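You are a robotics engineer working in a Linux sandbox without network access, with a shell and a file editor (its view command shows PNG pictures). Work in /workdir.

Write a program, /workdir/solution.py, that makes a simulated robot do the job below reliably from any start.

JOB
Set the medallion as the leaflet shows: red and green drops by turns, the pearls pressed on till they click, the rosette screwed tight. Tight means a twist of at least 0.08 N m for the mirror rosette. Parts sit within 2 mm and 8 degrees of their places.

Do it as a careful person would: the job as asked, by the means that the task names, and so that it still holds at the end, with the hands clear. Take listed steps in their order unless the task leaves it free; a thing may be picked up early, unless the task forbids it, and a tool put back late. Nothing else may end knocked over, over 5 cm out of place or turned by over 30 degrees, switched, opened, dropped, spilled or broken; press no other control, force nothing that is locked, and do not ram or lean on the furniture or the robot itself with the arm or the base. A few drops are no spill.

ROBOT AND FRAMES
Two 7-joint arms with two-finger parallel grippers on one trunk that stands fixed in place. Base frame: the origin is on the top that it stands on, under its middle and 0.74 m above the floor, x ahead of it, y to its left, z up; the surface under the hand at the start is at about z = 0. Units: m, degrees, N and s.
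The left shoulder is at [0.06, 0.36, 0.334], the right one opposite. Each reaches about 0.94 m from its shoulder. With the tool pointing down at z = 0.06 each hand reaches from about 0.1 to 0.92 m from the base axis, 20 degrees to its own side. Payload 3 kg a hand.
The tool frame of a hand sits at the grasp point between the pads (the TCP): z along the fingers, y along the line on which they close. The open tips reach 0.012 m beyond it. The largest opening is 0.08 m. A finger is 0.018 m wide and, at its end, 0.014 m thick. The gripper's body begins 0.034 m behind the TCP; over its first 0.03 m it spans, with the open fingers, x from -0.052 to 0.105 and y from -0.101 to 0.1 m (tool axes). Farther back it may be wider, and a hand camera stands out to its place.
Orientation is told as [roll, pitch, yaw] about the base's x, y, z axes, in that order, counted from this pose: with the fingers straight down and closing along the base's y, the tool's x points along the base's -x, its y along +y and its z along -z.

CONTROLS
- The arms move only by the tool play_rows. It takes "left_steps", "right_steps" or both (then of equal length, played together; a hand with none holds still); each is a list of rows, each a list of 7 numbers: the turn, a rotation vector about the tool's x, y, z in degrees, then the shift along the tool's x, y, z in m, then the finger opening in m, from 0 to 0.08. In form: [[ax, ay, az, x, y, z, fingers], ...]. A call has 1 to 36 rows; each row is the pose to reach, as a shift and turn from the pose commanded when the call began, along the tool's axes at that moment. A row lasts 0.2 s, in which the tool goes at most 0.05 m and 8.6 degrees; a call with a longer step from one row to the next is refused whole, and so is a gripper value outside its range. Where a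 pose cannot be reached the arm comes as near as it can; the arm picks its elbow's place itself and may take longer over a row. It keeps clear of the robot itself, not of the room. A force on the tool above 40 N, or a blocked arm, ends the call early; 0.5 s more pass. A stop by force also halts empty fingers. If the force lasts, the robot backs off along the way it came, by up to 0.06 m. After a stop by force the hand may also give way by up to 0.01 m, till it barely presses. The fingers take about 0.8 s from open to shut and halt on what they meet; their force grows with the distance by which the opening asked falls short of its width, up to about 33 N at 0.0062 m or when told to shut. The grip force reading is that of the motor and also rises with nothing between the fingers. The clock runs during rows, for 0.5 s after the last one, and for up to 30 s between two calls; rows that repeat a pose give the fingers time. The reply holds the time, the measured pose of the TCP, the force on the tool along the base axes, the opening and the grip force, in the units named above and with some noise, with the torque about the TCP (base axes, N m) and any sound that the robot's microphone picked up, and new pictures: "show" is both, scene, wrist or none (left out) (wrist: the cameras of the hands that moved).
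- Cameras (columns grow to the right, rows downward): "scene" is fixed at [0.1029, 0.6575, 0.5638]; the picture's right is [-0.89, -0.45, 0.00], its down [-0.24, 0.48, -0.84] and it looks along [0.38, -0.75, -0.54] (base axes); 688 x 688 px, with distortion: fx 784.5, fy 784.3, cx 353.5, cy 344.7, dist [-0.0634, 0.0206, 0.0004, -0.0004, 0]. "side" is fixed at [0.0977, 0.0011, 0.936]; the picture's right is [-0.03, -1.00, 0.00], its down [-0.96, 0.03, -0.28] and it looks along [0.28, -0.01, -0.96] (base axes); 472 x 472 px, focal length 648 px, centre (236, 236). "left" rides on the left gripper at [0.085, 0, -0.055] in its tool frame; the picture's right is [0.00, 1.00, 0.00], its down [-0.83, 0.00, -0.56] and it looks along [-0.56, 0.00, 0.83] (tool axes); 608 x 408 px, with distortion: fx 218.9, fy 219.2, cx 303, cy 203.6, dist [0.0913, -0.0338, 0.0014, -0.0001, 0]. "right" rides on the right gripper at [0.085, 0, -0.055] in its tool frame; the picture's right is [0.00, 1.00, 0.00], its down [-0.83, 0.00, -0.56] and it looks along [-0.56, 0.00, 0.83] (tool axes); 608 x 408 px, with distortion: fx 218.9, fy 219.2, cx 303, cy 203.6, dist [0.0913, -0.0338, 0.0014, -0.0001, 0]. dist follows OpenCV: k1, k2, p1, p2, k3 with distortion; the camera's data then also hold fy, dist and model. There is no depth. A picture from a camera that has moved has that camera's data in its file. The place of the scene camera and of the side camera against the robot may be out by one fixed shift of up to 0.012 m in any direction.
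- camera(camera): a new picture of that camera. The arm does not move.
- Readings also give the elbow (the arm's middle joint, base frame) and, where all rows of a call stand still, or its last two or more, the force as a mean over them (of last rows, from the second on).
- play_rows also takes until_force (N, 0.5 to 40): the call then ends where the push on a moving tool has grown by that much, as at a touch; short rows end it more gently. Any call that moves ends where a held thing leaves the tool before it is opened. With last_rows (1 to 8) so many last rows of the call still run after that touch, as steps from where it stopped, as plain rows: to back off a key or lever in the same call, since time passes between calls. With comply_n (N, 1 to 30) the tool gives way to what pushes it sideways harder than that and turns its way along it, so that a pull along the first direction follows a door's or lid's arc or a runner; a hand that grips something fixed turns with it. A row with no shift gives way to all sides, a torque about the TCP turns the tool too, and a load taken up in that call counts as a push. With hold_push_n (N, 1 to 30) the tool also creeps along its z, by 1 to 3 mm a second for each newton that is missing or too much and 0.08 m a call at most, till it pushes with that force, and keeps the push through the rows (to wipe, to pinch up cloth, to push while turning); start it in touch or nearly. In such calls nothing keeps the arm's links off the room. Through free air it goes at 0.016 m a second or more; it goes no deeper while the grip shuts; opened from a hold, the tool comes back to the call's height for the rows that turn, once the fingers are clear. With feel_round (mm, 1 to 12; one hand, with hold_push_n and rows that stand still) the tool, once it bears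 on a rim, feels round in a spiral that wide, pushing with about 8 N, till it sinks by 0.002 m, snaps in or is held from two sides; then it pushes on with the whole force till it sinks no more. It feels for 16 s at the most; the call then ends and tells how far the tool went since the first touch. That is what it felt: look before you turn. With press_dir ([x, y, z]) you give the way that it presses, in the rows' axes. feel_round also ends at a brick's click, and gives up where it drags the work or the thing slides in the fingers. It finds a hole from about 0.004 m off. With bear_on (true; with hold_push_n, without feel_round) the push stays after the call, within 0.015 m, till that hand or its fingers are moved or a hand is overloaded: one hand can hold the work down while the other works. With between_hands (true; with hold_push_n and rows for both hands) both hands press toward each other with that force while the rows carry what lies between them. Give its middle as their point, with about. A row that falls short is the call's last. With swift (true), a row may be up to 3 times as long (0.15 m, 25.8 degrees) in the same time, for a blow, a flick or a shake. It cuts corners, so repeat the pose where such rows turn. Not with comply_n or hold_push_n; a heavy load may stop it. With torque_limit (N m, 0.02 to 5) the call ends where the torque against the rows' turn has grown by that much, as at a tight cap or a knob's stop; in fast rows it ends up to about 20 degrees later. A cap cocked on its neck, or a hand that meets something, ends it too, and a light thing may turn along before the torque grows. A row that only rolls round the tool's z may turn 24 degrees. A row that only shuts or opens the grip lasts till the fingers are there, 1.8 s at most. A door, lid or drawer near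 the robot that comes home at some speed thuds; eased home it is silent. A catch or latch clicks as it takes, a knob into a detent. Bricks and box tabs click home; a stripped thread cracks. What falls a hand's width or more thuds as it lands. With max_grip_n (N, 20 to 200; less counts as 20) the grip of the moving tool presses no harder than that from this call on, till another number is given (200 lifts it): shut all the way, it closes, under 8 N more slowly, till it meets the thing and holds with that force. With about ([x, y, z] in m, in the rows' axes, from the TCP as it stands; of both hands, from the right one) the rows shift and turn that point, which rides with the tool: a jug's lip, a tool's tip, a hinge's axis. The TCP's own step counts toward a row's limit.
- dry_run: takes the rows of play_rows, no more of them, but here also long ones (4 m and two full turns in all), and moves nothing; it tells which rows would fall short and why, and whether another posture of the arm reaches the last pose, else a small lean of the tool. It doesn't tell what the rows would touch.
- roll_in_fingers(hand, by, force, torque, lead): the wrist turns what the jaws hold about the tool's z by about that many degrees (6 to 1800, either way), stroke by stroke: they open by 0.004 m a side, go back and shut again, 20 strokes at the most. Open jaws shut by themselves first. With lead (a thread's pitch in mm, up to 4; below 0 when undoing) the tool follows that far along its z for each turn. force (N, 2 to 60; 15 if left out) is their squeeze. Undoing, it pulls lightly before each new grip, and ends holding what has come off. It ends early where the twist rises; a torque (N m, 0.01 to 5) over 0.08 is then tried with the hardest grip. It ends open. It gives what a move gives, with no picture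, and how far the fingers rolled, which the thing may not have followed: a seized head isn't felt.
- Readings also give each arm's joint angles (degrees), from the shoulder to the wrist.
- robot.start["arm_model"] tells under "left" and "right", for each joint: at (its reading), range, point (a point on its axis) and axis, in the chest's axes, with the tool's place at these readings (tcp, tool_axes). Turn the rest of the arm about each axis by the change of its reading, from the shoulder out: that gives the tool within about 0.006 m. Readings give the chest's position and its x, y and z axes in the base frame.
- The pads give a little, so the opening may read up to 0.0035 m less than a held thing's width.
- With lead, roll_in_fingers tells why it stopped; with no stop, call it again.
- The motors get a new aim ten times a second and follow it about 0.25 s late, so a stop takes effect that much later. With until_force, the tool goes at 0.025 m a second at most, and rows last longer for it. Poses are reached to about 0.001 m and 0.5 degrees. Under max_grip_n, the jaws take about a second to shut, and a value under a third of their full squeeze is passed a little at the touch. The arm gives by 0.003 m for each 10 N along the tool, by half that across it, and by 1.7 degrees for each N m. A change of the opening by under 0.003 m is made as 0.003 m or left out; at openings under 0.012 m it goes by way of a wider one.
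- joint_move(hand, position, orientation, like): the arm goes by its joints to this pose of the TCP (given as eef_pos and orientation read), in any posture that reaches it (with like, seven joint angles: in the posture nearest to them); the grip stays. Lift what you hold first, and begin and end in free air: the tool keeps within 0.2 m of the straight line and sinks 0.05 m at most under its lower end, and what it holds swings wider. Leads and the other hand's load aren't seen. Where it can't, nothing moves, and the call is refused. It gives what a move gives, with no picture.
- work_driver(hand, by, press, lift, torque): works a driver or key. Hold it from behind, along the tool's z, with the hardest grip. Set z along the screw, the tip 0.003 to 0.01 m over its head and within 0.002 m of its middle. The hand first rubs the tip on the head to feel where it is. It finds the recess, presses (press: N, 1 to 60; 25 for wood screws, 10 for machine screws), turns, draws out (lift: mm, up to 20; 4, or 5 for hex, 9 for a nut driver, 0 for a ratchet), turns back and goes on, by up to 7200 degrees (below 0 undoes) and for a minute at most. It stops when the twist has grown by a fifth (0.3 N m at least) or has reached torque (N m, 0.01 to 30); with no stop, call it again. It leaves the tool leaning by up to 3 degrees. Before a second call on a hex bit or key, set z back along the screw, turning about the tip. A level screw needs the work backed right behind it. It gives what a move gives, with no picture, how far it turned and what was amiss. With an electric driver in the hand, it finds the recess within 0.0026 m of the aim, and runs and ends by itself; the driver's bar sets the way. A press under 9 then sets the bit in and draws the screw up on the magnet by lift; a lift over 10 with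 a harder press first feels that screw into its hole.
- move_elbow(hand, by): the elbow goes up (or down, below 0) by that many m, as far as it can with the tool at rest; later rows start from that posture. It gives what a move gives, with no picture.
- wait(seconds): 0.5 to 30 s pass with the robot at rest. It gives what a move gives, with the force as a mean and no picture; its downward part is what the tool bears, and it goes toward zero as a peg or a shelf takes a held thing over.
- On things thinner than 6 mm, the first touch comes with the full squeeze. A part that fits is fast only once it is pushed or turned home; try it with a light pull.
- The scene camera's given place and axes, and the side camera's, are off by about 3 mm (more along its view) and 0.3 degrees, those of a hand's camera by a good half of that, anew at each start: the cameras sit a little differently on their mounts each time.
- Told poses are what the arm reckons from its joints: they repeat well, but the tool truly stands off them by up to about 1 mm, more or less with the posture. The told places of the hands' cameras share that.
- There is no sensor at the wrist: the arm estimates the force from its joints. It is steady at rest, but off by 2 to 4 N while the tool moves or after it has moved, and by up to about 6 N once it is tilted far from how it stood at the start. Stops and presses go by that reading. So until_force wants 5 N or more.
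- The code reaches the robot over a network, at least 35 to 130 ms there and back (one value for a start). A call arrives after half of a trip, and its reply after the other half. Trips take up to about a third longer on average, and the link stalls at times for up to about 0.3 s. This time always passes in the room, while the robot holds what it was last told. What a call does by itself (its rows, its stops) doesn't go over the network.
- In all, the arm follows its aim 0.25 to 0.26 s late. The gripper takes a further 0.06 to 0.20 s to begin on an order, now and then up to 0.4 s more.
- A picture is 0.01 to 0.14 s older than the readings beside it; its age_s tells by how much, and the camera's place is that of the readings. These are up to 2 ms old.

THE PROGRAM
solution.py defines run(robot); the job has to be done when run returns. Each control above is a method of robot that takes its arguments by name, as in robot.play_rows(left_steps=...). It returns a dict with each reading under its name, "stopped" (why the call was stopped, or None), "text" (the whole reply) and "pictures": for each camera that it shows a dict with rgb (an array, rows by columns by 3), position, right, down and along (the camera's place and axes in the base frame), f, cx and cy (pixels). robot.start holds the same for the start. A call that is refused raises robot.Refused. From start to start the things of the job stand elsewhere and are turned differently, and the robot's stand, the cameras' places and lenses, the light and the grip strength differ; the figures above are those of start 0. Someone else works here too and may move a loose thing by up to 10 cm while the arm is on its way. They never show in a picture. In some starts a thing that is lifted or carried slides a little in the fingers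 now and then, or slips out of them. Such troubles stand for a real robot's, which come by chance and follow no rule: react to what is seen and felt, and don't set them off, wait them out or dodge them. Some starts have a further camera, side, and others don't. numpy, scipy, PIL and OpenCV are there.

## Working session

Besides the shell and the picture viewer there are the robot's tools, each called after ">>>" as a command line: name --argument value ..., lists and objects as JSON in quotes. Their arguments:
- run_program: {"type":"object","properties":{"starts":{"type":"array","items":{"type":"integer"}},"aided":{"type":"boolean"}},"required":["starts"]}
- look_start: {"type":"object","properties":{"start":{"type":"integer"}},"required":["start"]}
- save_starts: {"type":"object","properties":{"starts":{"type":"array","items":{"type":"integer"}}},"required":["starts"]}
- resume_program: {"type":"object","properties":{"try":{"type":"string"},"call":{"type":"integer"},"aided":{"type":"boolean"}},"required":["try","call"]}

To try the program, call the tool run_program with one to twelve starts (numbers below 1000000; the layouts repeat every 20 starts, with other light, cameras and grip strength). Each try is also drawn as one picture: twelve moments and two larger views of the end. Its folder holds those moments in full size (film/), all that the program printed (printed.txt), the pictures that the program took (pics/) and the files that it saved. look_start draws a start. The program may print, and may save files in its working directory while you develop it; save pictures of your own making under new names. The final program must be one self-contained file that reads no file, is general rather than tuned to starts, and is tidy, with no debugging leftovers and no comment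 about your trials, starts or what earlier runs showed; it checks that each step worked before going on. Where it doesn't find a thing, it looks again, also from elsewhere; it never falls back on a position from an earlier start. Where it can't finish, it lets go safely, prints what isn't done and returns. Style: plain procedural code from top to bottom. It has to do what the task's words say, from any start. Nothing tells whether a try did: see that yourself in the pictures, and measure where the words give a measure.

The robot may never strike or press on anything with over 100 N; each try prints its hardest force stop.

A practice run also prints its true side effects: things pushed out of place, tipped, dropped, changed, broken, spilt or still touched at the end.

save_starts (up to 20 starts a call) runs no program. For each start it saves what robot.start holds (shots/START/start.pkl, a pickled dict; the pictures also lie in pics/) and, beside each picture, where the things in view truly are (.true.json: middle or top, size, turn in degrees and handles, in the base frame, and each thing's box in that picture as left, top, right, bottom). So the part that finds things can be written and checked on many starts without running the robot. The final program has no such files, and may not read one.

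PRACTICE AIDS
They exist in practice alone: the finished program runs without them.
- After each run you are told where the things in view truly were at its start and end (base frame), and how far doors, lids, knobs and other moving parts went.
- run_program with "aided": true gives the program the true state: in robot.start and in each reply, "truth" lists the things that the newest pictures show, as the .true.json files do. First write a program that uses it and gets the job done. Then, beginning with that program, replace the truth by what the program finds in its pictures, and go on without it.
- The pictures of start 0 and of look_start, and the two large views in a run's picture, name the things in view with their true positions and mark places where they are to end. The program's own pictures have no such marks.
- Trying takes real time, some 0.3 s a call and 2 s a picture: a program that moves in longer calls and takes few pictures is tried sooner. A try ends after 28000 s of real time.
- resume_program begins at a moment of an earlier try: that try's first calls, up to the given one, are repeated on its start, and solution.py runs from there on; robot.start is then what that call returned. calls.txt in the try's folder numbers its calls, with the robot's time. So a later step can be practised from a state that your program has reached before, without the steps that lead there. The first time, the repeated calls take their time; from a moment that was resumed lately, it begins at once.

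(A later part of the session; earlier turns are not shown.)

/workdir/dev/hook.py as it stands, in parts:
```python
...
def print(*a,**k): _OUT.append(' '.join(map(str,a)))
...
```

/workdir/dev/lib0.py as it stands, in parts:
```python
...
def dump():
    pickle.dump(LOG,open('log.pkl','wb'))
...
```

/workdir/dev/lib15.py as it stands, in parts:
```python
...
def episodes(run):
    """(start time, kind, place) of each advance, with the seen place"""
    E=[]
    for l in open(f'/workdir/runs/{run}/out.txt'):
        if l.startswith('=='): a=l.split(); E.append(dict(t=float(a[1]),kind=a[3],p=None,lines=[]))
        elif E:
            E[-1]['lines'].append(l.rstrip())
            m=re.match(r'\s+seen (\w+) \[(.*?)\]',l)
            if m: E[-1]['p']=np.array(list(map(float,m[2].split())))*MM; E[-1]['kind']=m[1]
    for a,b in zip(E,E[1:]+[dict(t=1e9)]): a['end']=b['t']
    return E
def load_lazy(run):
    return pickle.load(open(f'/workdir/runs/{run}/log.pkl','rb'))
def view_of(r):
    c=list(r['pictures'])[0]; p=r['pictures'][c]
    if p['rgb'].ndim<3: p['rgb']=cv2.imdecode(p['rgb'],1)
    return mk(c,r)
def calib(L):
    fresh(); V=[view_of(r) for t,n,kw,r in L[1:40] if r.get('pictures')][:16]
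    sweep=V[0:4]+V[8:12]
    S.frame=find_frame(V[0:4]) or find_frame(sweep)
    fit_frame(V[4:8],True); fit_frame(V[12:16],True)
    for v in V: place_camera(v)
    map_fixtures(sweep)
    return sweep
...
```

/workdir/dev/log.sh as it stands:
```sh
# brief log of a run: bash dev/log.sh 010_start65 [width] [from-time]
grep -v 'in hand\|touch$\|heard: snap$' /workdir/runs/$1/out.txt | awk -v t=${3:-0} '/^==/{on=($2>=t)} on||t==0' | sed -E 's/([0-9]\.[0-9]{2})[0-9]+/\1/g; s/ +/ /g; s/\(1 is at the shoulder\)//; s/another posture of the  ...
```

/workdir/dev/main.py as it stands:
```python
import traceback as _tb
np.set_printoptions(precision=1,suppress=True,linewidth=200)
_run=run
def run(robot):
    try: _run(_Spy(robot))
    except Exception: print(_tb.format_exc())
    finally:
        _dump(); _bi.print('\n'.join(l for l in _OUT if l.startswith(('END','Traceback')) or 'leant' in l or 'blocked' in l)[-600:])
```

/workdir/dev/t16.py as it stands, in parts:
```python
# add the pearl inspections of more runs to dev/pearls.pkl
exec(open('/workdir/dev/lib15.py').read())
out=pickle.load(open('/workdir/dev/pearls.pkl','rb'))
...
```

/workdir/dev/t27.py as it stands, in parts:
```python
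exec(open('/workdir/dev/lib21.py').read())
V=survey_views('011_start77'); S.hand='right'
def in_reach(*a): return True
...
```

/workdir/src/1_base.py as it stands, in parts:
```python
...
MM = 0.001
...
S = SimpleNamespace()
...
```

View /workdir/v/a.png

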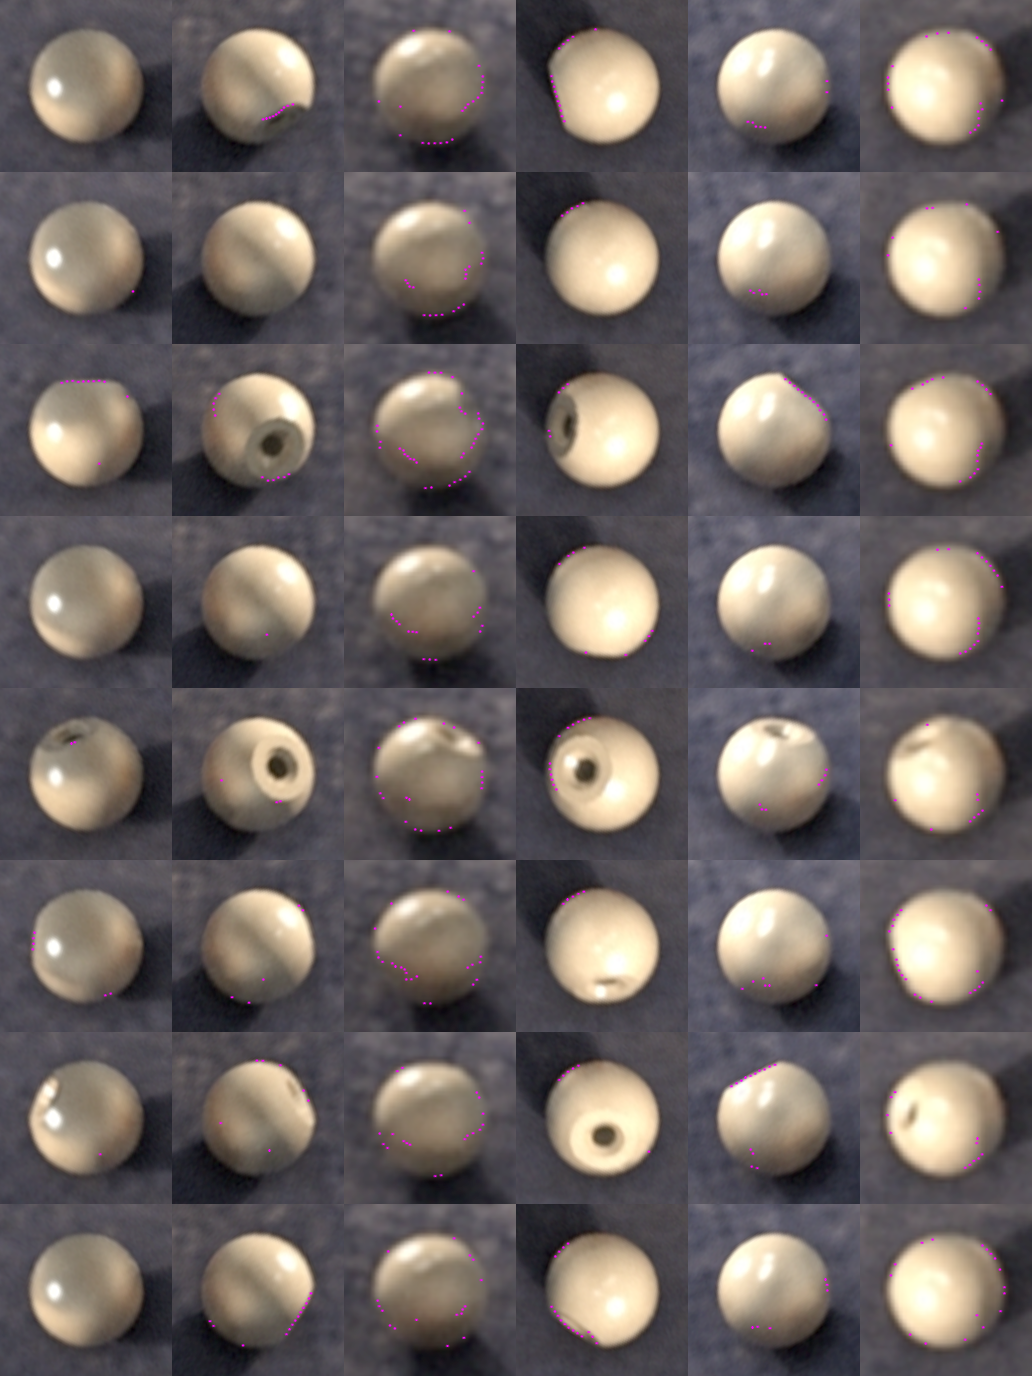

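```bash
cd /workdir && cat /tmp/a; cat > dev/t29.py <<'EOF'
# collect all rosette inspections (with true place from the run's log where known)
exec(open('/workdir/dev/lib15.py').read())
out=[]
for run in ['010_start65','011_start69','011_start74','011_start77','011_start78','011_start80','011_start87','012_start91','012_start94','012_start97','012_start100','012_start107']:
    L=load_lazy(run); calib(L); T=[float(l.split()[1]) for l in open(f'/workdir/runs/{run}/out.txt') if l.startswith('==')]
    heads=[l for l in open(f'/workdir/runs/{run}/out.txt') if l.startswith('==')]
    E=[(e,h) for e,h in zip(episodes(run),heads) if e['kind']=='rosette']
    for k,(e,h) in enumerate(E[:4]):
        R=[r for t,nn,kw,r in L[1:] if r.get('pictures') and e['t']<r['t']<=e['end']][:6]
        near=np.array(list(map(float,re.search(r'\[(.*)\]',h)[1].split())))*MM
        for r in R: view_of(r)
        out.append(dict(run=run,k=k,near=near,p=e['p'],replies=R,mount=S.mount,frame=S.frame,level=S.level.astype(np.float16),fixtures=S.fixtures.astype(np.float16),lines=e['lines']))
        print(run,k,near*1e3,[re.sub(r'(\.\d)\d+',r'\1',l.strip()) for l in e['lines'] if 'seen' in l or 'in hand' in l])
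pickle.dump(out,open('/workdir/dev/rosettes.pkl','wb'))
EOF
python dev/t29.py | sed 's/  */ /g' | cut -c1-260
```

```text
010_start65 0 [ 467.4 -227. 21.6] ['seen rosette [ 467.5 -226.2 22.1] tilt 0.0 yaw -63.6 255.8', 'in hand [-0.5 -0. 15.2] moved [-0.4 0. 0.1] [-0. -0. -0.6] 0.6', 'in hand [ 0.1 0.1 15.3] moved [0.7 0.1 0.2] [ 0. -0. 1.2] 0.6']
011_start69 0 [ 410.2 -184.8 22.4] ['seen rosette [ 409.3 -184.1 22.5] tilt 0.0 yaw -140.7 128.1', 'in hand [-0.7 -0.1 15. ] moved [-0.3 -0.1 0.1] [ 0. -0. -0.1] 0.6', 'in hand [ 0. 0. 15.3] moved [0.7 0.1 0.3] [ 0. 0. -2.3] 0.6']
011_start74 0 [424.9 -72.3 22.6] ['seen rosette [424.5 -71.7 22.3] tilt 0.0 yaw -121.4 104.7', 'in hand [-0.6 0.1 16.1] moved [-0.2 0.1 0. ] [-0. -0. 2.6] 0.7', 'in hand [ 0.2 0.1 16.4] moved [ 0.9 -0. 0.2] [-0. 0. 2.4] 0.6']
011_start77 0 [ 520.7 -131.9 17.6] ['seen rosette [ 517.6 -131.1 18.1] tilt 140.7 yaw -85.1 661.6']
011_start77 1 [282.2 41.5 29.1] ['seen rosette [292.8 47.6 19.8] tilt 178.3 yaw -68.4 838.6']
011_start77 2 [281.9 42. 30.4] ['seen rosette [296.1 51.3 19.5] tilt 177.8 yaw -55.6 849.2']
011_start77 3 [282.3 42.4 28.9] ['seen rosette [294.6 48.6 19.7] tilt 177.9 yaw -57.3 830.4']
011_start78 0 [ 488. -180. 12.1] ['seen rosette [ 488.1 -179.6 13.6] tilt 56.2 yaw 11.0 328.4']
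011_start78 1 [281.7 42.3 25.4] ['seen rosette [281.4 37.6 22.3] tilt 1.4 yaw -99.1 150.4', 'in hand [ 0. -0.2 15.6] moved [-0.6 -0.1 0.1] [ 0. -0. -0.9] 0.6', 'in hand [ 0.1 -0.1 15.7] moved [0.1 0.2 0.1] [ 0. -0. -1.8] 0.6']
011_start80 0 [ 492.8 -129.6 3.9] ['seen rosette [ 489.4 -131.2 13.7] tilt 55.9 yaw 8.1 406.1']
011_start80 1 [282.8 36.3 24.8] ['seen rosette [283.3 41.7 23.5] tilt 56.2 yaw 49.0 399.1']
011_start80 2 [281.5 36.5 23.1] ['seen rosette [279.9 35.7 22.3] tilt 0.0 yaw -155.9 115.6', 'in hand [-0.7 -0.3 15.2] moved [-0.6 -0.3 0.1] [ 0. 0. -0.2] 0.6', 'in hand [-0. 0. 15.4] moved [0.7 0.3 0.2] [ 0. 0. -1.1] 0.6']
011_start87 0 [ 445.3 -188.8 22. ] ['seen rosette [ 444.9 -189.1 22.2] tilt 0.0 yaw -111.5 211.0', 'in hand [-0.7 -0.1 15.6] moved [-0.2 -0.1 0.1] [-0. -0. -0.1] 0.6', 'in hand [-1. 0.1 15.7] moved [-0.3 0.2 0.1] [-0. 0. -2.1] 0.6']
012_start91 0 [ 451.2 -209.4 22.4] ['seen rosette [ 450.5 -209.6 22.1] tilt 0.0 yaw 150.0 185.4', 'in hand [-0.9 0.1 15.5] moved [-0.7 0.1 0. ] [0. 0. 0.2] 0.6', 'in hand [ 0. 0.2 15.6] moved [0.9 0.1 0.2] [-0. -0. -1.3] 0.6']
012_start94 0 [424.1 -70.6 22.3] ['seen rosette [422.8 -69.8 22.8] tilt 0.0 yaw -14.8 86.0', 'in hand [-1.1 0.3 15. ] moved [-0.6 0.3 0.1] [0. 0. 2.3] 0.5', 'in hand [-0.4 -0. 15.2] moved [ 0.7 -0.3 0.2] [0. 0. 1.8] 0.5']
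012_start97 0 [ 519.1 -130.7 16.4] ['seen rosette [ 517.3 -128.9 17.3] tilt 140.8 yaw 5.5 700.4']
012_start97 1 [282.1 42.2 22.4] ['seen rosette [280.4 41.8 17.7] tilt 148.1 yaw -100.8 761.1']
012_start97 2 [281.7 41.6 27.8] ['seen rosette [293.3 24.1 17.4] tilt 142.5 yaw -48.7 665.5']
012_start97 3 [282. 42. 26.7] ['seen rosette [286. 21.4 22.5] tilt 58.4 yaw 84.1 262.3']
012_start100 0 [ 488.8 -131.4 11.2] ['seen rosette [ 488. -131.3 14. ] tilt 59.5 yaw 63.4 346.6']
012_start100 1 [282.6 42.6 25.8] ['seen rosette [282. 38.7 22.5] tilt 0.0 yaw -163.6 97.5', 'in hand [-0.4 -0. 16.2] moved [-0.4 -0. 0.1] [ 0. 0. -0.7] 0.6', 'in hand [-0.4 -0.2 16.3] moved [ 0. -0.2 0.1] [-0. -0. -0.] 0.6']
012_start107 0 [ 445. -187. 22.] ['seen rosette [ 444.9 -186.7 22.5] tilt 0.0 yaw 134.6 91.9', 'in hand [-0.2 -0.1 15.6] moved [-0.4 -0.1 -0. ] [ 0. 0. -1.1] 0.6', 'in hand [ 0.1 1.8 15.7] moved [0.3 1.8 0. ] [-0. 0. -0.7] 0.4']
012_start107 1 [282. 42.6 26.8] []
012_start107 2 [283. 44. 22.] []
012_start107 3 [283. 44. 22.] []
```

```bash
cd /workdir && wc -l src/*.py dev/hook.py dev/main.py && cat src/1_base.py src/2_shapes.py src/3_room.py
```

```text
   81 src/1_base.py
  116 src/2_shapes.py
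   81 src/3_room.py
  164 src/4_motion.py
  190 src/5_sight.py
  174 src/6_parts.py
  175 src/7_survey.py
  158 src/8_grasp.py
  445 src/9_job.py
   27 dev/hook.py
    8 dev/main.py
 1619 total
"""Set the medallion: three red drops, three green drops, six pearls, then the rosette.

Units are metres, degrees and newtons; places are in the base frame unless said otherwise.
A pose is a place p and a matrix R whose columns are the axes.
"""
from types import SimpleNamespace

import cv2
import numpy as np
from scipy.spatial import ConvexHull
from scipy.spatial.transform import Rotation

MM = 0.001
UP = np.array([0.0, 0.0, 1.0])
FINGERS_DOWN = np.diag([-1.0, 1.0, -1.0])
SIDE = {"left": 1, "right": -1}
SHOULDER = {"left": np.array([0.06, 0.36]), "right": np.array([0.06, -0.36])}
DROPS = ("red", "green")
LENS = np.array([0.085, 0.0, -0.055])

# What is known of the robot and the room; run() fills it.
S = SimpleNamespace()


# ---------------------------------------------------------------- geometry

def unit(v):
    v = np.asarray(v, float)
    return v / np.maximum(np.linalg.norm(v, axis=-1, keepdims=True), 1e-12)


def heading(degrees):
    a = np.radians(degrees)
    return np.stack([np.cos(a), np.sin(a), 0 * a], -1)


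def bearing(v):
    return np.degrees(np.arctan2(v[..., 1], v[..., 0]))


def wrap(degrees):
    return (degrees + 180) % 360 - 180


def angle_between(a, b):
    return np.degrees(np.arccos(np.clip(np.sum(unit(a) * unit(b), -1), -1, 1)))


def turn(rotation_vector):
    return Rotation.from_rotvec(np.radians(rotation_vector)).as_matrix()


def turn_between(R, Q):
    """The rotation vector, along R's axes, that takes R to Q."""
    return Rotation.from_matrix(R.T @ Q).as_rotvec(degrees=True)


def swing(a, b):
    """The shortest rotation vector that takes direction a to direction b."""
    return unit(np.cross(a, b)) * angle_between(a, b)[..., None]


def tool_axes(yaw, pitch=0.0, roll=0.0):
    """Fingers down, turned by yaw; a pitch below zero lowers the camera's side."""
    angles = np.stack(np.broadcast_arrays(roll, pitch, yaw), -1)
    return Rotation.from_euler("xyz", angles, degrees=True).as_matrix() @ FINGERS_DOWN


def lean_and_yaw(R):
    lean = swing(-UP, R[:, 2])
    return lean, bearing((turn(-lean) @ R @ FINGERS_DOWN)[:, 0])


def lattice(*axes):
    return np.stack(np.meshgrid(*axes, indexing="ij"), -1).reshape(-1, len(axes)).astype(float)


def box_skin(low, high, step):
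    """Points on the faces of a box."""
    points = lattice(*[np.linspace(a, b, int(np.ceil((b - a) / step)) + 1) for a, b in zip(low, high)])
    return points[(np.isclose(points, low) | np.isclose(points, high)).any(1)]


# ---------------------------------------------------------------- the things of the job (sizes in mm)

def circle(radius, count=24):
    return radius * heading(np.arange(count) * 360 / count)[:, :2]


def drop_outline(grow=0.0):
    """A drop from above, anticlockwise, with its round end toward +x."""
    arc = (8.45 + grow) * heading(np.linspace(-105, 105, 11))[:, :2] + [5.5, 0]
    return np.vstack([arc, [[-14 - grow, 1.6 + 0.7 * grow], [-14 - grow, -1.6 - 0.7 * grow]]])


def stack(*layers):
    return np.vstack([np.column_stack([outline, np.full(len(outline), z)]) for outline, z in layers]) * MM


def along_line(a, b, step):
    count = int(np.linalg.norm(b - a) / step) + 1
    return a + (b - a) * ((np.arange(count) + 0.5) / count)[:, None]


def hidden_by(planes, points, directions):
    """Whether the rays from the points pass through the convex piece that the planes bound."""
    slope = directions @ planes[:, :3].T
    depth = points @ planes[:, :3].T + planes[:, 3] + 0.1 * MM
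    reach = -depth / np.where(abs(slope) < 1e-9, 1e-9, slope)
    enter = np.where(slope < 0, reach, 0).max(-1)
    return np.where(slope >= 0, reach, 1).min(-1) > np.maximum(enter, 0)


def make_shape(pieces, holds):
    """A part made of convex pieces, each a colour and its corners, with the lines (middle, direction) to grip it on."""
    rng = np.random.default_rng(0)
    shape = SimpleNamespace(colours=[colour for colour, _ in pieces], planes=[])
    skin, ridges = [], []
    for index, (_, corners) in enumerate(pieces):
        hull = ConvexHull(corners)
        triangles, normals = corners[hull.simplices], hull.equations[:, :3]
        shape.planes.append(np.unique(hull.equations.round(6), axis=0))
        areas = np.linalg.norm(np.cross(*(triangles[:, 1:] - triangles[:, :1]).swapaxes(0, 1)), axis=1) / 2
        faces = rng.choice(len(areas), int(areas.sum() / (0.25 * MM) ** 2), p=areas / areas.sum())
        points = np.einsum("ij,ijk->ik", rng.dirichlet([1, 1, 1], len(faces)), triangles[faces])
        skin.append(np.column_stack([points, normals[faces], np.full(len(faces), index)]))
        for face, corner in np.ndindex(len(areas), 3):
            other = hull.neighbors[face, corner]
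            if other > face and normals[face] @ normals[other] < 0.9995:
                a, b = np.delete(triangles[face], corner, 0)
                ridges += [[*point, *unit(b - a), *normals[face], *normals[other]] for point in along_line(a, b, 0.8 * MM)]
    skin = np.vstack(skin)
    outside = skin[:, :3] + 0.3 * MM * skin[:, 3:6]
    skin = skin[np.all([(outside @ planes[:, :3].T + planes[:, 3]).max(1) > 0 for planes in shape.planes], 0)]
    shape.skin, shape.ridges = skin[:, :3], np.array(ridges)
    shape.hull = np.vstack([corners for _, corners in pieces])
    shape.bottom = -shape.hull[:, 2].min()

    gap, picks = np.full(len(skin), np.inf), [0]
    while len(picks) < 400:
        gap = np.minimum(gap, np.linalg.norm(shape.skin - shape.skin[picks[-1]], axis=1))
        picks.append(gap.argmax())
    shape.spots, shape.normals, shape.piece = skin[picks, :3], skin[picks, 3:6], skin[picks, 6].astype(int)
    shape.spot_area = len(skin) * 0.25 ** 2 / len(picks)
    shape.in_sight = np.array([~np.any([hidden_by(planes, shape.spots, way) for planes in shape.planes], 0)
                               for way in DIRECTIONS])
    shape.hold_middles = np.array([middle for middle, _ in holds]) * MM
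    shape.hold_lines = unit([direction for _, direction in holds])
    return shape


def drop_shape(colour):
    cup = stack((drop_outline(-0.9), -6.5), (drop_outline(), -5.5), (drop_outline(), 0.5))
    holds = [((5.5, 0, 1), (0, 1, 0)), ((0, 0, -0.5), (1, 0, 0)), ((2, 0, 0), UP)]
    return make_shape([("gold", cup), (colour, GEM)], holds)


def pearl_shape():
    ball = stack(*[(circle(np.sqrt(62 - z * z), 18), z) for z in (-5.7, -4, -2, 0, 2, 4, 5.7, 7, 7.8)])
    return make_shape([("white", ball)], [((0, 0, 0), way) for way in DIRECTIONS if abs(way[2]) < 0.7] + [((0, 0, 1), UP)])


def rosette_shape():
    pieces = [("gold", stack((circle(9), -12), (circle(9), 0))), ("gold", stack((circle(18.3), 0), (circle(18.3), 10))),
              ("mirror", stack((circle(15.8), 10), (circle(15), 11.7)))]
    return make_shape(pieces, [((0, 0, 5.5), heading(a)) for a in range(0, 180, 5)] + [((0, 0, 0), UP)])


def frame_relief():
    """The frame's upper side; the origin is on the middle of the gold plate and +x points at a pin."""
    spots = lattice(*[np.arange(-73, 73, 0.6)] * 2)
    spots = spots[np.hypot(*spots.T) < 73]
    radius = np.hypot(*spots.T)
    heights = np.interp(radius, [62, 66, 73], [0, -3, -9])
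    near_pin = heading(wrap(6 * bearing(spots)) / 6)[:, :2] * radius[:, None]
    near_seat = heading(wrap(6 * (bearing(spots) - 30)) / 6)[:, :2] * radius[:, None] - [SEAT_RADIUS / MM, 0]
    outer, inner = [ConvexHull(drop_outline(grow)).equations for grow in (2.1, 0.6)]
    inside = [(near_seat @ sides[:, :2].T + sides[:, 2]).max(1) < 0 for sides in (outer, inner)]
    heights[inside[0] & ~inside[1]] = 4
    heights[(np.hypot(near_pin[:, 0] - PIN_RADIUS / MM, near_pin[:, 1]) < 1.2) | (radius < 2.2)] = 8
    return np.column_stack([spots, heights]) * MM


def spread_directions(count):
    z = 1 - (2 * np.arange(count) + 1) / count
    return heading(137.508 * np.arange(count)) * np.sqrt(1 - z * z)[:, None] + UP * z[:, None]


BOARD_TOP, PLATE_TOP = 0.010, 0.034
BOARD_CORNERS = stack(([(120, 240), (-120, 240), (-120, -240), (120, -240)], 10))
BOARD_PINS = stack(([(67, -131), (0, -136), (-70, -201), (-85, -56), (-5, 129), (-6, 194), (-71, 194)], 17.5))
SEAT_RADIUS, PIN_RADIUS, PEARL_RADIUS = 0.029, 0.053, 0.00775
PEARL_FLAT = 0.835  # how far the flat round its hole lies from a pearl's middle, in radii
GEM = stack((drop_outline(-0.4), 0.5), (drop_outline(-0.4), 3.0), (drop_outline(-0.4) * 0.55 + [1.0, 0], 6.5))
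DIRECTIONS = spread_directions(200)
SHAPES = {"red": drop_shape("red"), "green": drop_shape("green"), "pearl": pearl_shape(), "rosette": rosette_shape()}
FRAME_RELIEF = frame_relief()


# ---------------------------------------------------------------- the room as a map of heights

MAP_CORNER = np.array([0.0, -0.6])
MAP_SHAPE = (800, 1200)


def hand_skin():
    """Points on the shut hand, in the tool frame, and how far each moves as the fingers open."""
    finger = np.vstack([box_skin((-9, 0, -6), (9, 14.3, 12), 3), box_skin((-10, 0, -16), (10, 20, -11), 5),
                        box_skin((-11, 0, -34), (11, 26, -20), 7)])
    body = np.vstack([box_skin((-21, -103, -45), (21, 103, -34), 8), box_skin((-32, -104, -100), (32, 104, -42), 16),
                      box_skin((-53, -17, -88), (-28, 17, -44), 12), box_skin((30, -17, -90), (106, 17, -42), 12),
                      box_skin((-55, -55, -280), (55, 55, -110), 55)])
    sides = np.repeat([0.5, -0.5, 0], [len(finger), len(finger), len(body)])
    return np.vstack([finger, finger * [1, -1, 1], body]) * MM, sides[:, None] * [0, 1, 0]


HAND_SKIN, HAND_SPREAD = hand_skin()


def hand_points(opening):
    return HAND_SKIN + np.asarray(opening)[..., None, None] * HAND_SPREAD


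def map_cells(points):
    cells = np.rint((points[..., :2] - MAP_CORNER) / MM).astype(int)
    return np.clip(cells[..., 0], 0, MAP_SHAPE[0] - 1), np.clip(cells[..., 1], 0, MAP_SHAPE[1] - 1)


def raise_outline(heights, outline, top):
    cells = np.rint((outline[:, 1::-1] - MAP_CORNER[::-1]) / MM * 16).astype(np.int32)
    layer = cv2.fillPoly(np.zeros(MAP_SHAPE, np.float32), [cells], float(top), shift=4)
    np.maximum(heights, layer, out=heights)


def raise_points(heights, points):
    np.maximum.at(heights, map_cells(points), points[:, 2])


def seat_pose(seat):
    """The pose of a part that sits home in this seat."""
    R = S.frame.R @ turn(UP * seat.angle)
    return S.frame.p + R[:, 0] * seat.radius + UP * (SHAPES[seat.kind].bottom + 2 * MM * (seat.kind == "pearl")), R


def ground_map():
    """Heights of all but the parts."""
    heights = S.fixtures.copy()
    if S.frame is not None:
        raise_points(heights, placed(FRAME_RELIEF, S.frame.p, S.frame.R))
    return heights


def room_map(without=None):
    """Heights of all but what is held."""
    heights = ground_map()
    for seat in S.seats:
        if seat.filled:
            raise_points(heights, placed(SHAPES[seat.kind].skin, *seat_pose(seat)))
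    for part in S.parts:
        if part is not without and part is not S.held:
            raise_points(heights, placed(SHAPES[part.kind].skin, part.p, part.R))
    return heights


def widened(heights, margin):
    """The map with every thing grown sideways by margin."""
    size = 2 * int(round(margin / MM)) + 1
    return cv2.dilate(heights, cv2.getStructuringElement(cv2.MORPH_ELLIPSE, (size, size)))


def headroom(heights, points):
    """How far each set of points could sink before it meets the map."""
    return (points[..., 2] - heights[map_cells(points)]).min(-1)


def placed(points, p, R):
    """Points of a body at one pose, or at each of many."""
    return points @ np.swapaxes(R, -1, -2) + np.asarray(p)[..., None, :]
```

```bash
cd /workdir && cat src/4_motion.py src/5_sight.py
```

```text
# ---------------------------------------------------------------- moving the arms

SAFE_HEIGHT = 0.058  # above this, nothing but what is on the map stands in the hand's way


def measured(hand):
    roll, pitch, yaw = S.reply[hand + "_orientation"]
    return np.array(S.reply[hand + "_eef_pos"]), tool_axes(yaw, pitch, roll)


def held_pose():
    (p, R), (q, Q) = measured(S.hand), S.held.in_hand
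    return p + R @ q, R @ Q


def rows_for(hand, poses, opening):
    """Rows count from the measured pose, so that each call makes good what the last one missed."""
    p0, R0 = measured(hand)
    return [[*map(float, turn_between(R0, R)), *map(float, R0.T @ (p - p0)), float(opening)] for p, R in poses]


def play(poses, opening=None, **options):
    """Play the poses as rows of the working hand. True if it got to the last one."""
    hand = S.hand
    S.opening[hand] = np.clip(S.opening[hand] if opening is None else opening, 0, 0.08)
    for first in range(0, len(poses), 36):
        batch = poses[first:first + 36]
        S.reply = S.robot.play_rows(**{hand + "_steps": rows_for(hand, batch, S.opening[hand])}, **options)
        S.snaps += "snap" in S.reply["text"] or "click" in S.reply["text"]
        p, R = measured(hand)
        missed = np.linalg.norm(p - batch[-1][0]) > 12 * MM or np.linalg.norm(turn_between(R, batch[-1][1])) > 3
        if S.reply["stopped"] or "short" in S.reply["text"] or missed:
            return False
    return True


def line(start, end, step=0.04):
    """Rows along the straight way between two poses."""
    (p, R), (q, Q) = start, end
    rotation = turn_between(R, Q)
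    count = int(max(np.linalg.norm(q - p) / step, np.linalg.norm(rotation) / 7.5)) + 1
    return [(p + (q - p) * t, R @ turn(rotation * t)) for t in np.arange(1, count + 1) / count]


def move(p, R, step=0.04, **options):
    return play(line(measured(S.hand), (p, R), step), **options)


def shift(by, step=0.04, **options):
    p, R = measured(S.hand)
    return move(p + by, R, step, **options)


def set_fingers(opening, **options):
    play([measured(S.hand)], opening, **options)
    return S.reply[S.hand + "_width"]


def wrist_twist(hand, p, yaw):
    """How far the last joint stands from the middle of its range, roughly."""
    return wrap(SIDE[hand] * (yaw - bearing(p[..., :2] - SHOULDER[hand])) + 70)


def strain(hand, p, R):
    """How awkward poses are for an arm: by the twist of its wrist, by its reach and by nearness to the robot."""
    twist = abs(wrist_twist(hand, p, bearing(R[..., 1]) - 90))
    reach = np.linalg.norm((p - 0.2 * R[..., 2])[..., :2] - SHOULDER[hand], axis=-1)
    tips = placed(np.array([[0, 0, 0], [0.1, 0, -0.06], [0, 0.1, -0.06], [0, -0.1, -0.06], [0, 0, -0.25]]), p, R)
    gap = np.linalg.norm(tips[..., None, :2] - [SHOULDER["left"], SHOULDER["right"], [0, 0]], axis=-1).min((-1, -2))
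    return (twist / 400 + np.maximum(twist - 115, 0) / 25 + np.maximum(abs(reach - 0.53) - 0.2, 0) / 0.04
            + np.maximum(0.135 - gap, 0) / 0.005)


def route(start, end, points, heights):
    """Rows from pose to pose: up, over whatever stands between, and straight down."""
    hand, (p, R), (q, Q) = S.hand, start, end
    (lean0, yaw0), (lean1, yaw1) = lean_and_yaw(R), lean_and_yaw(Q)
    sweep = wrap(bearing(q[:2] - SHOULDER[hand]) - bearing(p[:2] - SHOULDER[hand]))
    spin = sweep + SIDE[hand] * (wrist_twist(hand, q, yaw1) - wrist_twist(hand, p, yaw0))
    count = int(max(np.linalg.norm(q - p) / 0.01, (abs(spin) + np.linalg.norm(lean1 - lean0)) / 1.8)) // 4 * 4 + 4
    t = np.linspace(0, 1, count + 1)[:, None]
    places = p + (q - p) * t
    axes = turn(lean0 + (lean1 - lean0) * t) @ turn(UP * (yaw0 + spin * t)) @ FINGERS_DOWN
    lowest = places[:, 2] - headroom(heights, placed(points, places, axes)) + 8 * MM
    way = [start]
    for k in range(0, count + 1, 4):
        way.append((np.append(places[k, :2], max(places[k, 2], lowest[max(k - 4, 0):k + 5].max())), axes[k]))
    way.append(end)
    moves = [(a, b) for a, b in zip(way, way[1:]) if np.linalg.norm(a[0] - b[0]) + np.abs(a[1] - b[1]).max() > 1e-6]
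    return [row for a, b in moves for row in line(a, b, 0.042)] or [end]


def in_reach(*poses):
    """Ask the robot whether the working hand could go through these poses from where it stands."""
    stops = [measured(S.hand), *poses]
    rows = []
    for start, end in zip(stops, stops[1:]):
        way = route(start, end, hand_points(0.04)[::9], np.maximum(S.fixtures, 0.05))
        rows += [way[k] for k in np.unique(np.linspace(len(way) - 1, 0, 36 // len(poses)).round().astype(int))]
    try:
        return "short" not in S.robot.dry_run(**{S.hand + "_steps": rows_for(S.hand, rows, S.opening[S.hand])})["text"]
    except S.robot.Refused:
        return False


def travel(p, R, opening=None, **options):
    """Take the working hand and what it holds over everything to a pose; low over the table it feels its way."""
    opening = S.opening[S.hand] if opening is None else opening
    points = hand_points(max(opening, S.reply[S.hand + "_width"]))
    if S.held is not None:
        points = np.vstack([points, placed(SHAPES[S.held.kind].hull, *S.held.in_hand)])
    rise = max(SAFE_HEIGHT - placed(points, p, R)[:, 2].min(), 0)
    rows = route(measured(S.hand), (p + UP * rise, R), points, np.maximum(widened(room_map(), 6 * MM), SAFE_HEIGHT - 8 * MM))
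    if rise < 3 * MM:
        return play(rows + [(p, R)], opening, **options)
    if play(rows, opening) and play(line(measured(S.hand), (p, R), 5 * MM) + [(p, R)], until_force=12, **options):
        return True
    if S.reply["stopped"]:
        shift(UP * 0.015)
    return False


def move_by_joints(place, yaw):
    """Go to a pose high over the table in a posture like the one that the arm began with."""
    try:
        S.reply = S.robot.joint_move(hand=S.hand, position=place, orientation=[0.0, 0.0, yaw],
                                     like=S.robot.start[S.hand + "_joint angles"])
    except S.robot.Refused:
        print("    refused")


def unwind():
    """A shoulder that has wound itself up puts the elbow in the arm's way; unwind it over the middle of the table."""
    place, yaw = [0.36, 0.0, 0.22], -SIDE[S.hand] * 120.0
    if abs(S.reply[S.hand + "_joint angles"][2]) > 98:
        before = S.reply[S.hand + "_joint angles"]
        travel(np.array(place), tool_axes(yaw))
        if measured(S.hand)[0][2] > 0.18:
            move_by_joints(place, yaw)
        print("    unwind", before, S.reply[S.hand + "_joint angles"])


def park():
    """Put the working hand aside, well over the table and with the wrist under anything that hangs on the wall."""
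    place, yaw = [0.38, SIDE[S.hand] * 0.5, 0.24], -SIDE[S.hand] * 60.0
    if not travel(np.array(place), tool_axes(yaw)):
        p, R = measured(S.hand)
        move(np.array([min(p[0], 0.42), p[1], 0.24]), R)
        move_by_joints(place, yaw)


def use(hand):
    if hand != S.hand:
        park()
        S.hand = hand


def look_from(p, R, opening=None):
    """The working hand's picture from this pose, or from as near to it as the hand gets."""
    if not travel(p, R, opening, show="wrist"):
        play([measured(S.hand)] * 2, show="wrist")
    return make_view(S.hand)


# ---------------------------------------------------------------- pictures

def make_view(hand):
    """The newest picture of a hand's camera, with maps of how surely (-1 to 1) each pixel has each colour."""
    picture = S.reply["pictures"][hand]
    view = SimpleNamespace(hand=hand, lens=picture, tool=measured(hand), opening=S.reply[hand + "_width"])
    view.rgb = cv2.GaussianBlur(picture["rgb"].astype(np.float32), (0, 0), 0.7)
    red, green, blue = np.log(view.rgb + 6).transpose(2, 0, 1)
    u, v = red - green, blue - green
    lead = {"gold": np.minimum(-v - 0.85 * u - 0.31, u + 0.12), "red": u + 0.6 * v - 0.33,
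            "green": np.minimum(-u - 0.06, -u - 0.35 * v - 0.15), "felt": np.minimum(v - 0.05, u + 0.4),
            "white": np.minimum(0.22 - np.hypot(u - 0.06, v + 0.1), 0.03)}
    view.colour = {name: np.clip(lead[name] / 0.1, -1, 1) for name in lead}
    view.colour["mirror"] = np.where(np.maximum.reduce([lead[name] for name in ("red", "green", "felt")]) > 0, -0.3, 0.1).astype(np.float32)
    view.yellow = view.rgb[..., :2].min(2) - view.rgb[..., 2]
    view.hue = {name: -100 * np.clip(lead[name], -0.3, 0.3) for name in DROPS}
    place_camera(view)
    return view


def place_camera(view):
    R, mount = view.tool[1], S.mount[view.hand]
    view.place = np.asarray(view.lens["position"]) + R @ mount[:3]
    view.axes = turn(R @ np.degrees(mount[3:])) @ np.stack([view.lens[k] for k in ("right", "down", "along")], 1)


def pixels(view, points):
    x, y, z = np.moveaxis(((points - view.place) @ view.axes).astype(np.float32), -1, 0)
    z = np.maximum(z, 0.01)
    x, y = x / z, y / z
    k1, k2, p1, p2 = map(float, view.lens["dist"][:4])
    r2 = np.minimum(x * x + y * y, 3.0)
    stretch = 1 + r2 * (k1 + k2 * r2)
    column = float(view.lens["f"]) * (x * stretch + 2 * p1 * x * y + p2 * (r2 + 2 * x * x)) + float(view.lens["cx"])
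    row = float(view.lens["fy"]) * (y * stretch + p1 * (r2 + 2 * y * y) + 2 * p2 * x * y) + float(view.lens["cy"])
    return np.stack([column, row], -1)


def sample(image, where):
    """The image's values at these pixels; zero outside it."""
    flat = where.reshape(-1, 2).astype(np.float32)
    padded = np.vstack([flat, np.zeros((512 - len(flat) % 512, 2), np.float32)]).reshape(-1, 512, 2)
    values = cv2.remap(image, padded, None, cv2.INTER_LINEAR).reshape(-1, *image.shape[2:])
    return values[:len(flat)].reshape(where.shape[:-1] + image.shape[2:])


def open_pixels(view):
    """1 where the camera sees past the hand and what it holds."""
    mask = np.zeros(view.rgb.shape[:2], np.float32)
    mask[4:385, 4:-4] = 1
    for side in (1, -1):
        for low, high in (((-10, 0, -8), (10, 15.5, 13)), ((-11, 2, -34), (12, 27, -8))):
            corners = (lattice(*zip(low, high)) * MM + [0, view.opening / 2, 0]) * [1, side, 1]
            outline = cv2.convexHull(pixels(view, placed(corners, *view.tool)))
            cv2.fillConvexPoly(mask, np.rint(outline).astype(np.int32), 0)
    return mask


def frame_pixels(view):
    """1 where the camera sees the frame."""
    mask = np.zeros(view.rgb.shape[:2], np.float32)
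    if S.frame is not None:
        rim = pixels(view, S.frame.p + stack((circle(74), -10), (circle(67), 3)))
        cv2.fillConvexPoly(mask, np.rint(cv2.convexHull(rim)).astype(np.int32), 1)
    return mask


def in_sight(view, points, heights, start=3 * MM):
    """Which of the points no finger and nothing on the map hides."""
    steps = start + np.arange(20) ** 1.5 * MM
    rays = points[..., None, :] + unit(view.place - points)[..., None, :] * steps[:, None]
    return (headroom(heights, rays) > -0.5 * MM) & (sample(open_pixels(view), pixels(view, points)) > 0.99)


# ---------------------------------------------------------------- fitting outlines to edges

EDGE_STEPS = np.arange(-7, 7.1, 0.5)


def edge_profiles(view, image, points, tangents):
    """Look across an outline for edges.

    Gives, for each point, by how many pixels it crosses the outline as it moves by a metre along x, y and z,
    and how much of an edge lies at each step across.
    """
    here = pixels(view, points)
    across = unit(pixels(view, points + tangents * MM) - here)[:, ::-1] * [-1, 1]
    rates = np.stack([np.sum((pixels(view, points + step) - here) * across, 1) for step in np.eye(3) * MM], 1) / MM
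    spots = here[:, None] + across[:, None] * EDGE_STEPS[:, None]
    before, after = [sample(image, spots + across[:, None] * side) for side in (-0.7, 0.7)]
    rise = np.maximum(after - before, 0) if image.ndim == 2 else np.linalg.norm(after - before, axis=-1)
    strength = rise / np.hypot(rise.max(1, keepdims=True), 0.06 * sample(view.rgb, here).mean(1, keepdims=True) + 1)
    peaks = (strength >= np.roll(strength, 1, 1)) & (strength >= np.roll(strength, -1, 1))
    crest = cv2.dilate(peaks.astype(np.float32), np.ones((1, 3))) if len(points) else peaks
    return rates, strength ** 2 * crest


def settle_on_edges(slopes, profiles, freedom, window=3.0, expected=0.0):
    """The change of the unknowns that brings the outline onto the edges, and how well it then fits (0 to 1).

    freedom is how far each unknown may well be from the change that is expected.
    """
    change, stiffness = np.zeros(slopes.shape[1]), 1 / np.asarray(freedom) ** 2
    for width in np.geomspace(window, 0.8, 14):
        weights = profiles * np.exp(-0.5 * ((EDGE_STEPS - (slopes @ change)[:, None]) / width) ** 2)
        mass = weights.sum(1)
        trust = slopes.T * (mass / (mass + 0.3))
        change = np.linalg.solve(trust @ slopes + np.diag(stiffness),
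                                 trust @ (weights @ EDGE_STEPS / (mass + 1e-9)) + stiffness * expected)
    return change, np.sum(mass / (mass + 0.3)) / max(len(mass), 1)


def body_slopes(rates, points, middle):
    return np.hstack([rates, np.cross(points - middle, rates)])


def nudge(body, change):
    body.p, body.R = body.p + change[:3], turn(np.degrees(change[3:6])) @ body.R


def part_outline(view, kind, p, R):
    """Points and tangents of the outlines that a part's pieces show to the camera."""
    if kind == "pearl":
        way = unit(view.place - p)
        sideways = turn(swing(UP, way)) @ heading(np.arange(0, 360, 6.0)).T
        dip = PEARL_RADIUS / np.linalg.norm(view.place - p)
        return p + PEARL_RADIUS * (sideways.T * np.sqrt(1 - dip ** 2) + way * dip), np.cross(way, sideways.T)
    shape = SHAPES[kind]
    points, tangents, normal, other = np.hsplit(shape.ridges, 4)
    ways = unit((view.place - p) @ R - points)
    keep = np.flatnonzero(np.sum(normal * ways, 1) * np.sum(other * ways, 1) < 0)
    keep = keep[~np.any([hidden_by(planes, points[keep], ways[keep]) for planes in shape.planes], 0)]
    return placed(points[keep], p, R), tangents[keep] @ R.T


# ---------------------------------------------------------------- the frame

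def seat_outline(view, seat):
    """Points and tangents round what a seat shows: its part, or else its teal disc or dark floor."""
    p, R = seat_pose(seat)
    if seat.filled and seat.kind not in DROPS:
        return part_outline(view, seat.kind, p, R)
    if seat.filled:
        corners = placed(GEM, p, R)
        loop = corners[cv2.convexHull(pixels(view, corners), clockwise=True, returnPoints=False)[:, 0]]
    else:
        loop = placed(stack((drop_outline(0.7), 1.3) if seat.kind in DROPS else (circle(5.5), 1.0)), [*p[:2], S.frame.p[2]], R)
    points, tangents = [], []
    for a, b in zip(loop, np.roll(loop, -1, 0)):
        wall_hides_floor = seat.kind in DROPS and not seat.filled and np.cross(b - a, view.place - a)[2] < 0
        side = along_line(a, b, 1.5 * MM) + UP * 1.3 * MM * wall_hides_floor
        points, tangents = points + list(side), tangents + [unit(b - a)] * len(side)
    return np.array(points), np.array(tangents)


def seat_edges(view, seat, heights):
    """The points of a seat's outline that the camera sees, with their edge profiles."""
    points, tangents = seat_outline(view, seat)
    keep = in_sight(view, points, heights)
    image = view.yellow if not seat.filled else view.hue[seat.kind] if seat.kind in DROPS else view.rgb
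    return points[keep], *edge_profiles(view, image, points[keep], tangents[keep])


def fit_frame(views, calibrate=False):
    """Bring the frame onto its edges in the pictures. Gives how well it fits.

    With calibrate, pictures from all round also tell how their camera sits on its mount.
    """
    hand = views[0].hand
    for window in (4, 4, 1.5, 1.5):
        slopes, profiles, heights = [], [], room_map()
        if S.held is not None:
            raise_points(heights, placed(SHAPES[S.held.kind].skin, *held_pose()))
        for view in views:
            edges = [seat_edges(view, seat, heights) for seat in S.seats if seat.kind != "rosette"]
            points, rates, profile = map(np.vstack, zip(*edges))
            by_mount = -body_slopes(rates, points, view.place).reshape(-1, 2, 3) @ view.tool[1]
            slopes.append(np.hstack([body_slopes(rates, points, S.frame.p), by_mount.reshape(-1, 6)]))
            profiles.append(profile)
        freedom = [0.01, 0.01, 1e-6 if calibrate else 0.001, 1e-6, 1e-6, 0.1]
        freedom += [0.003] * 3 + [0.005] * 3 if calibrate else [1e-7] * 6
        expected = np.concatenate([[0, 0, PLATE_TOP - S.frame.p[2], 0, 0, 0], -S.mount[hand] * calibrate])
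        change, quality = settle_on_edges(np.vstack(slopes), np.vstack(profiles), freedom, window, expected)
        nudge(S.frame, change)
        S.mount[hand] = S.mount[hand] + change[6:]
        for view in views:
            place_camera(view)
    return quality
```

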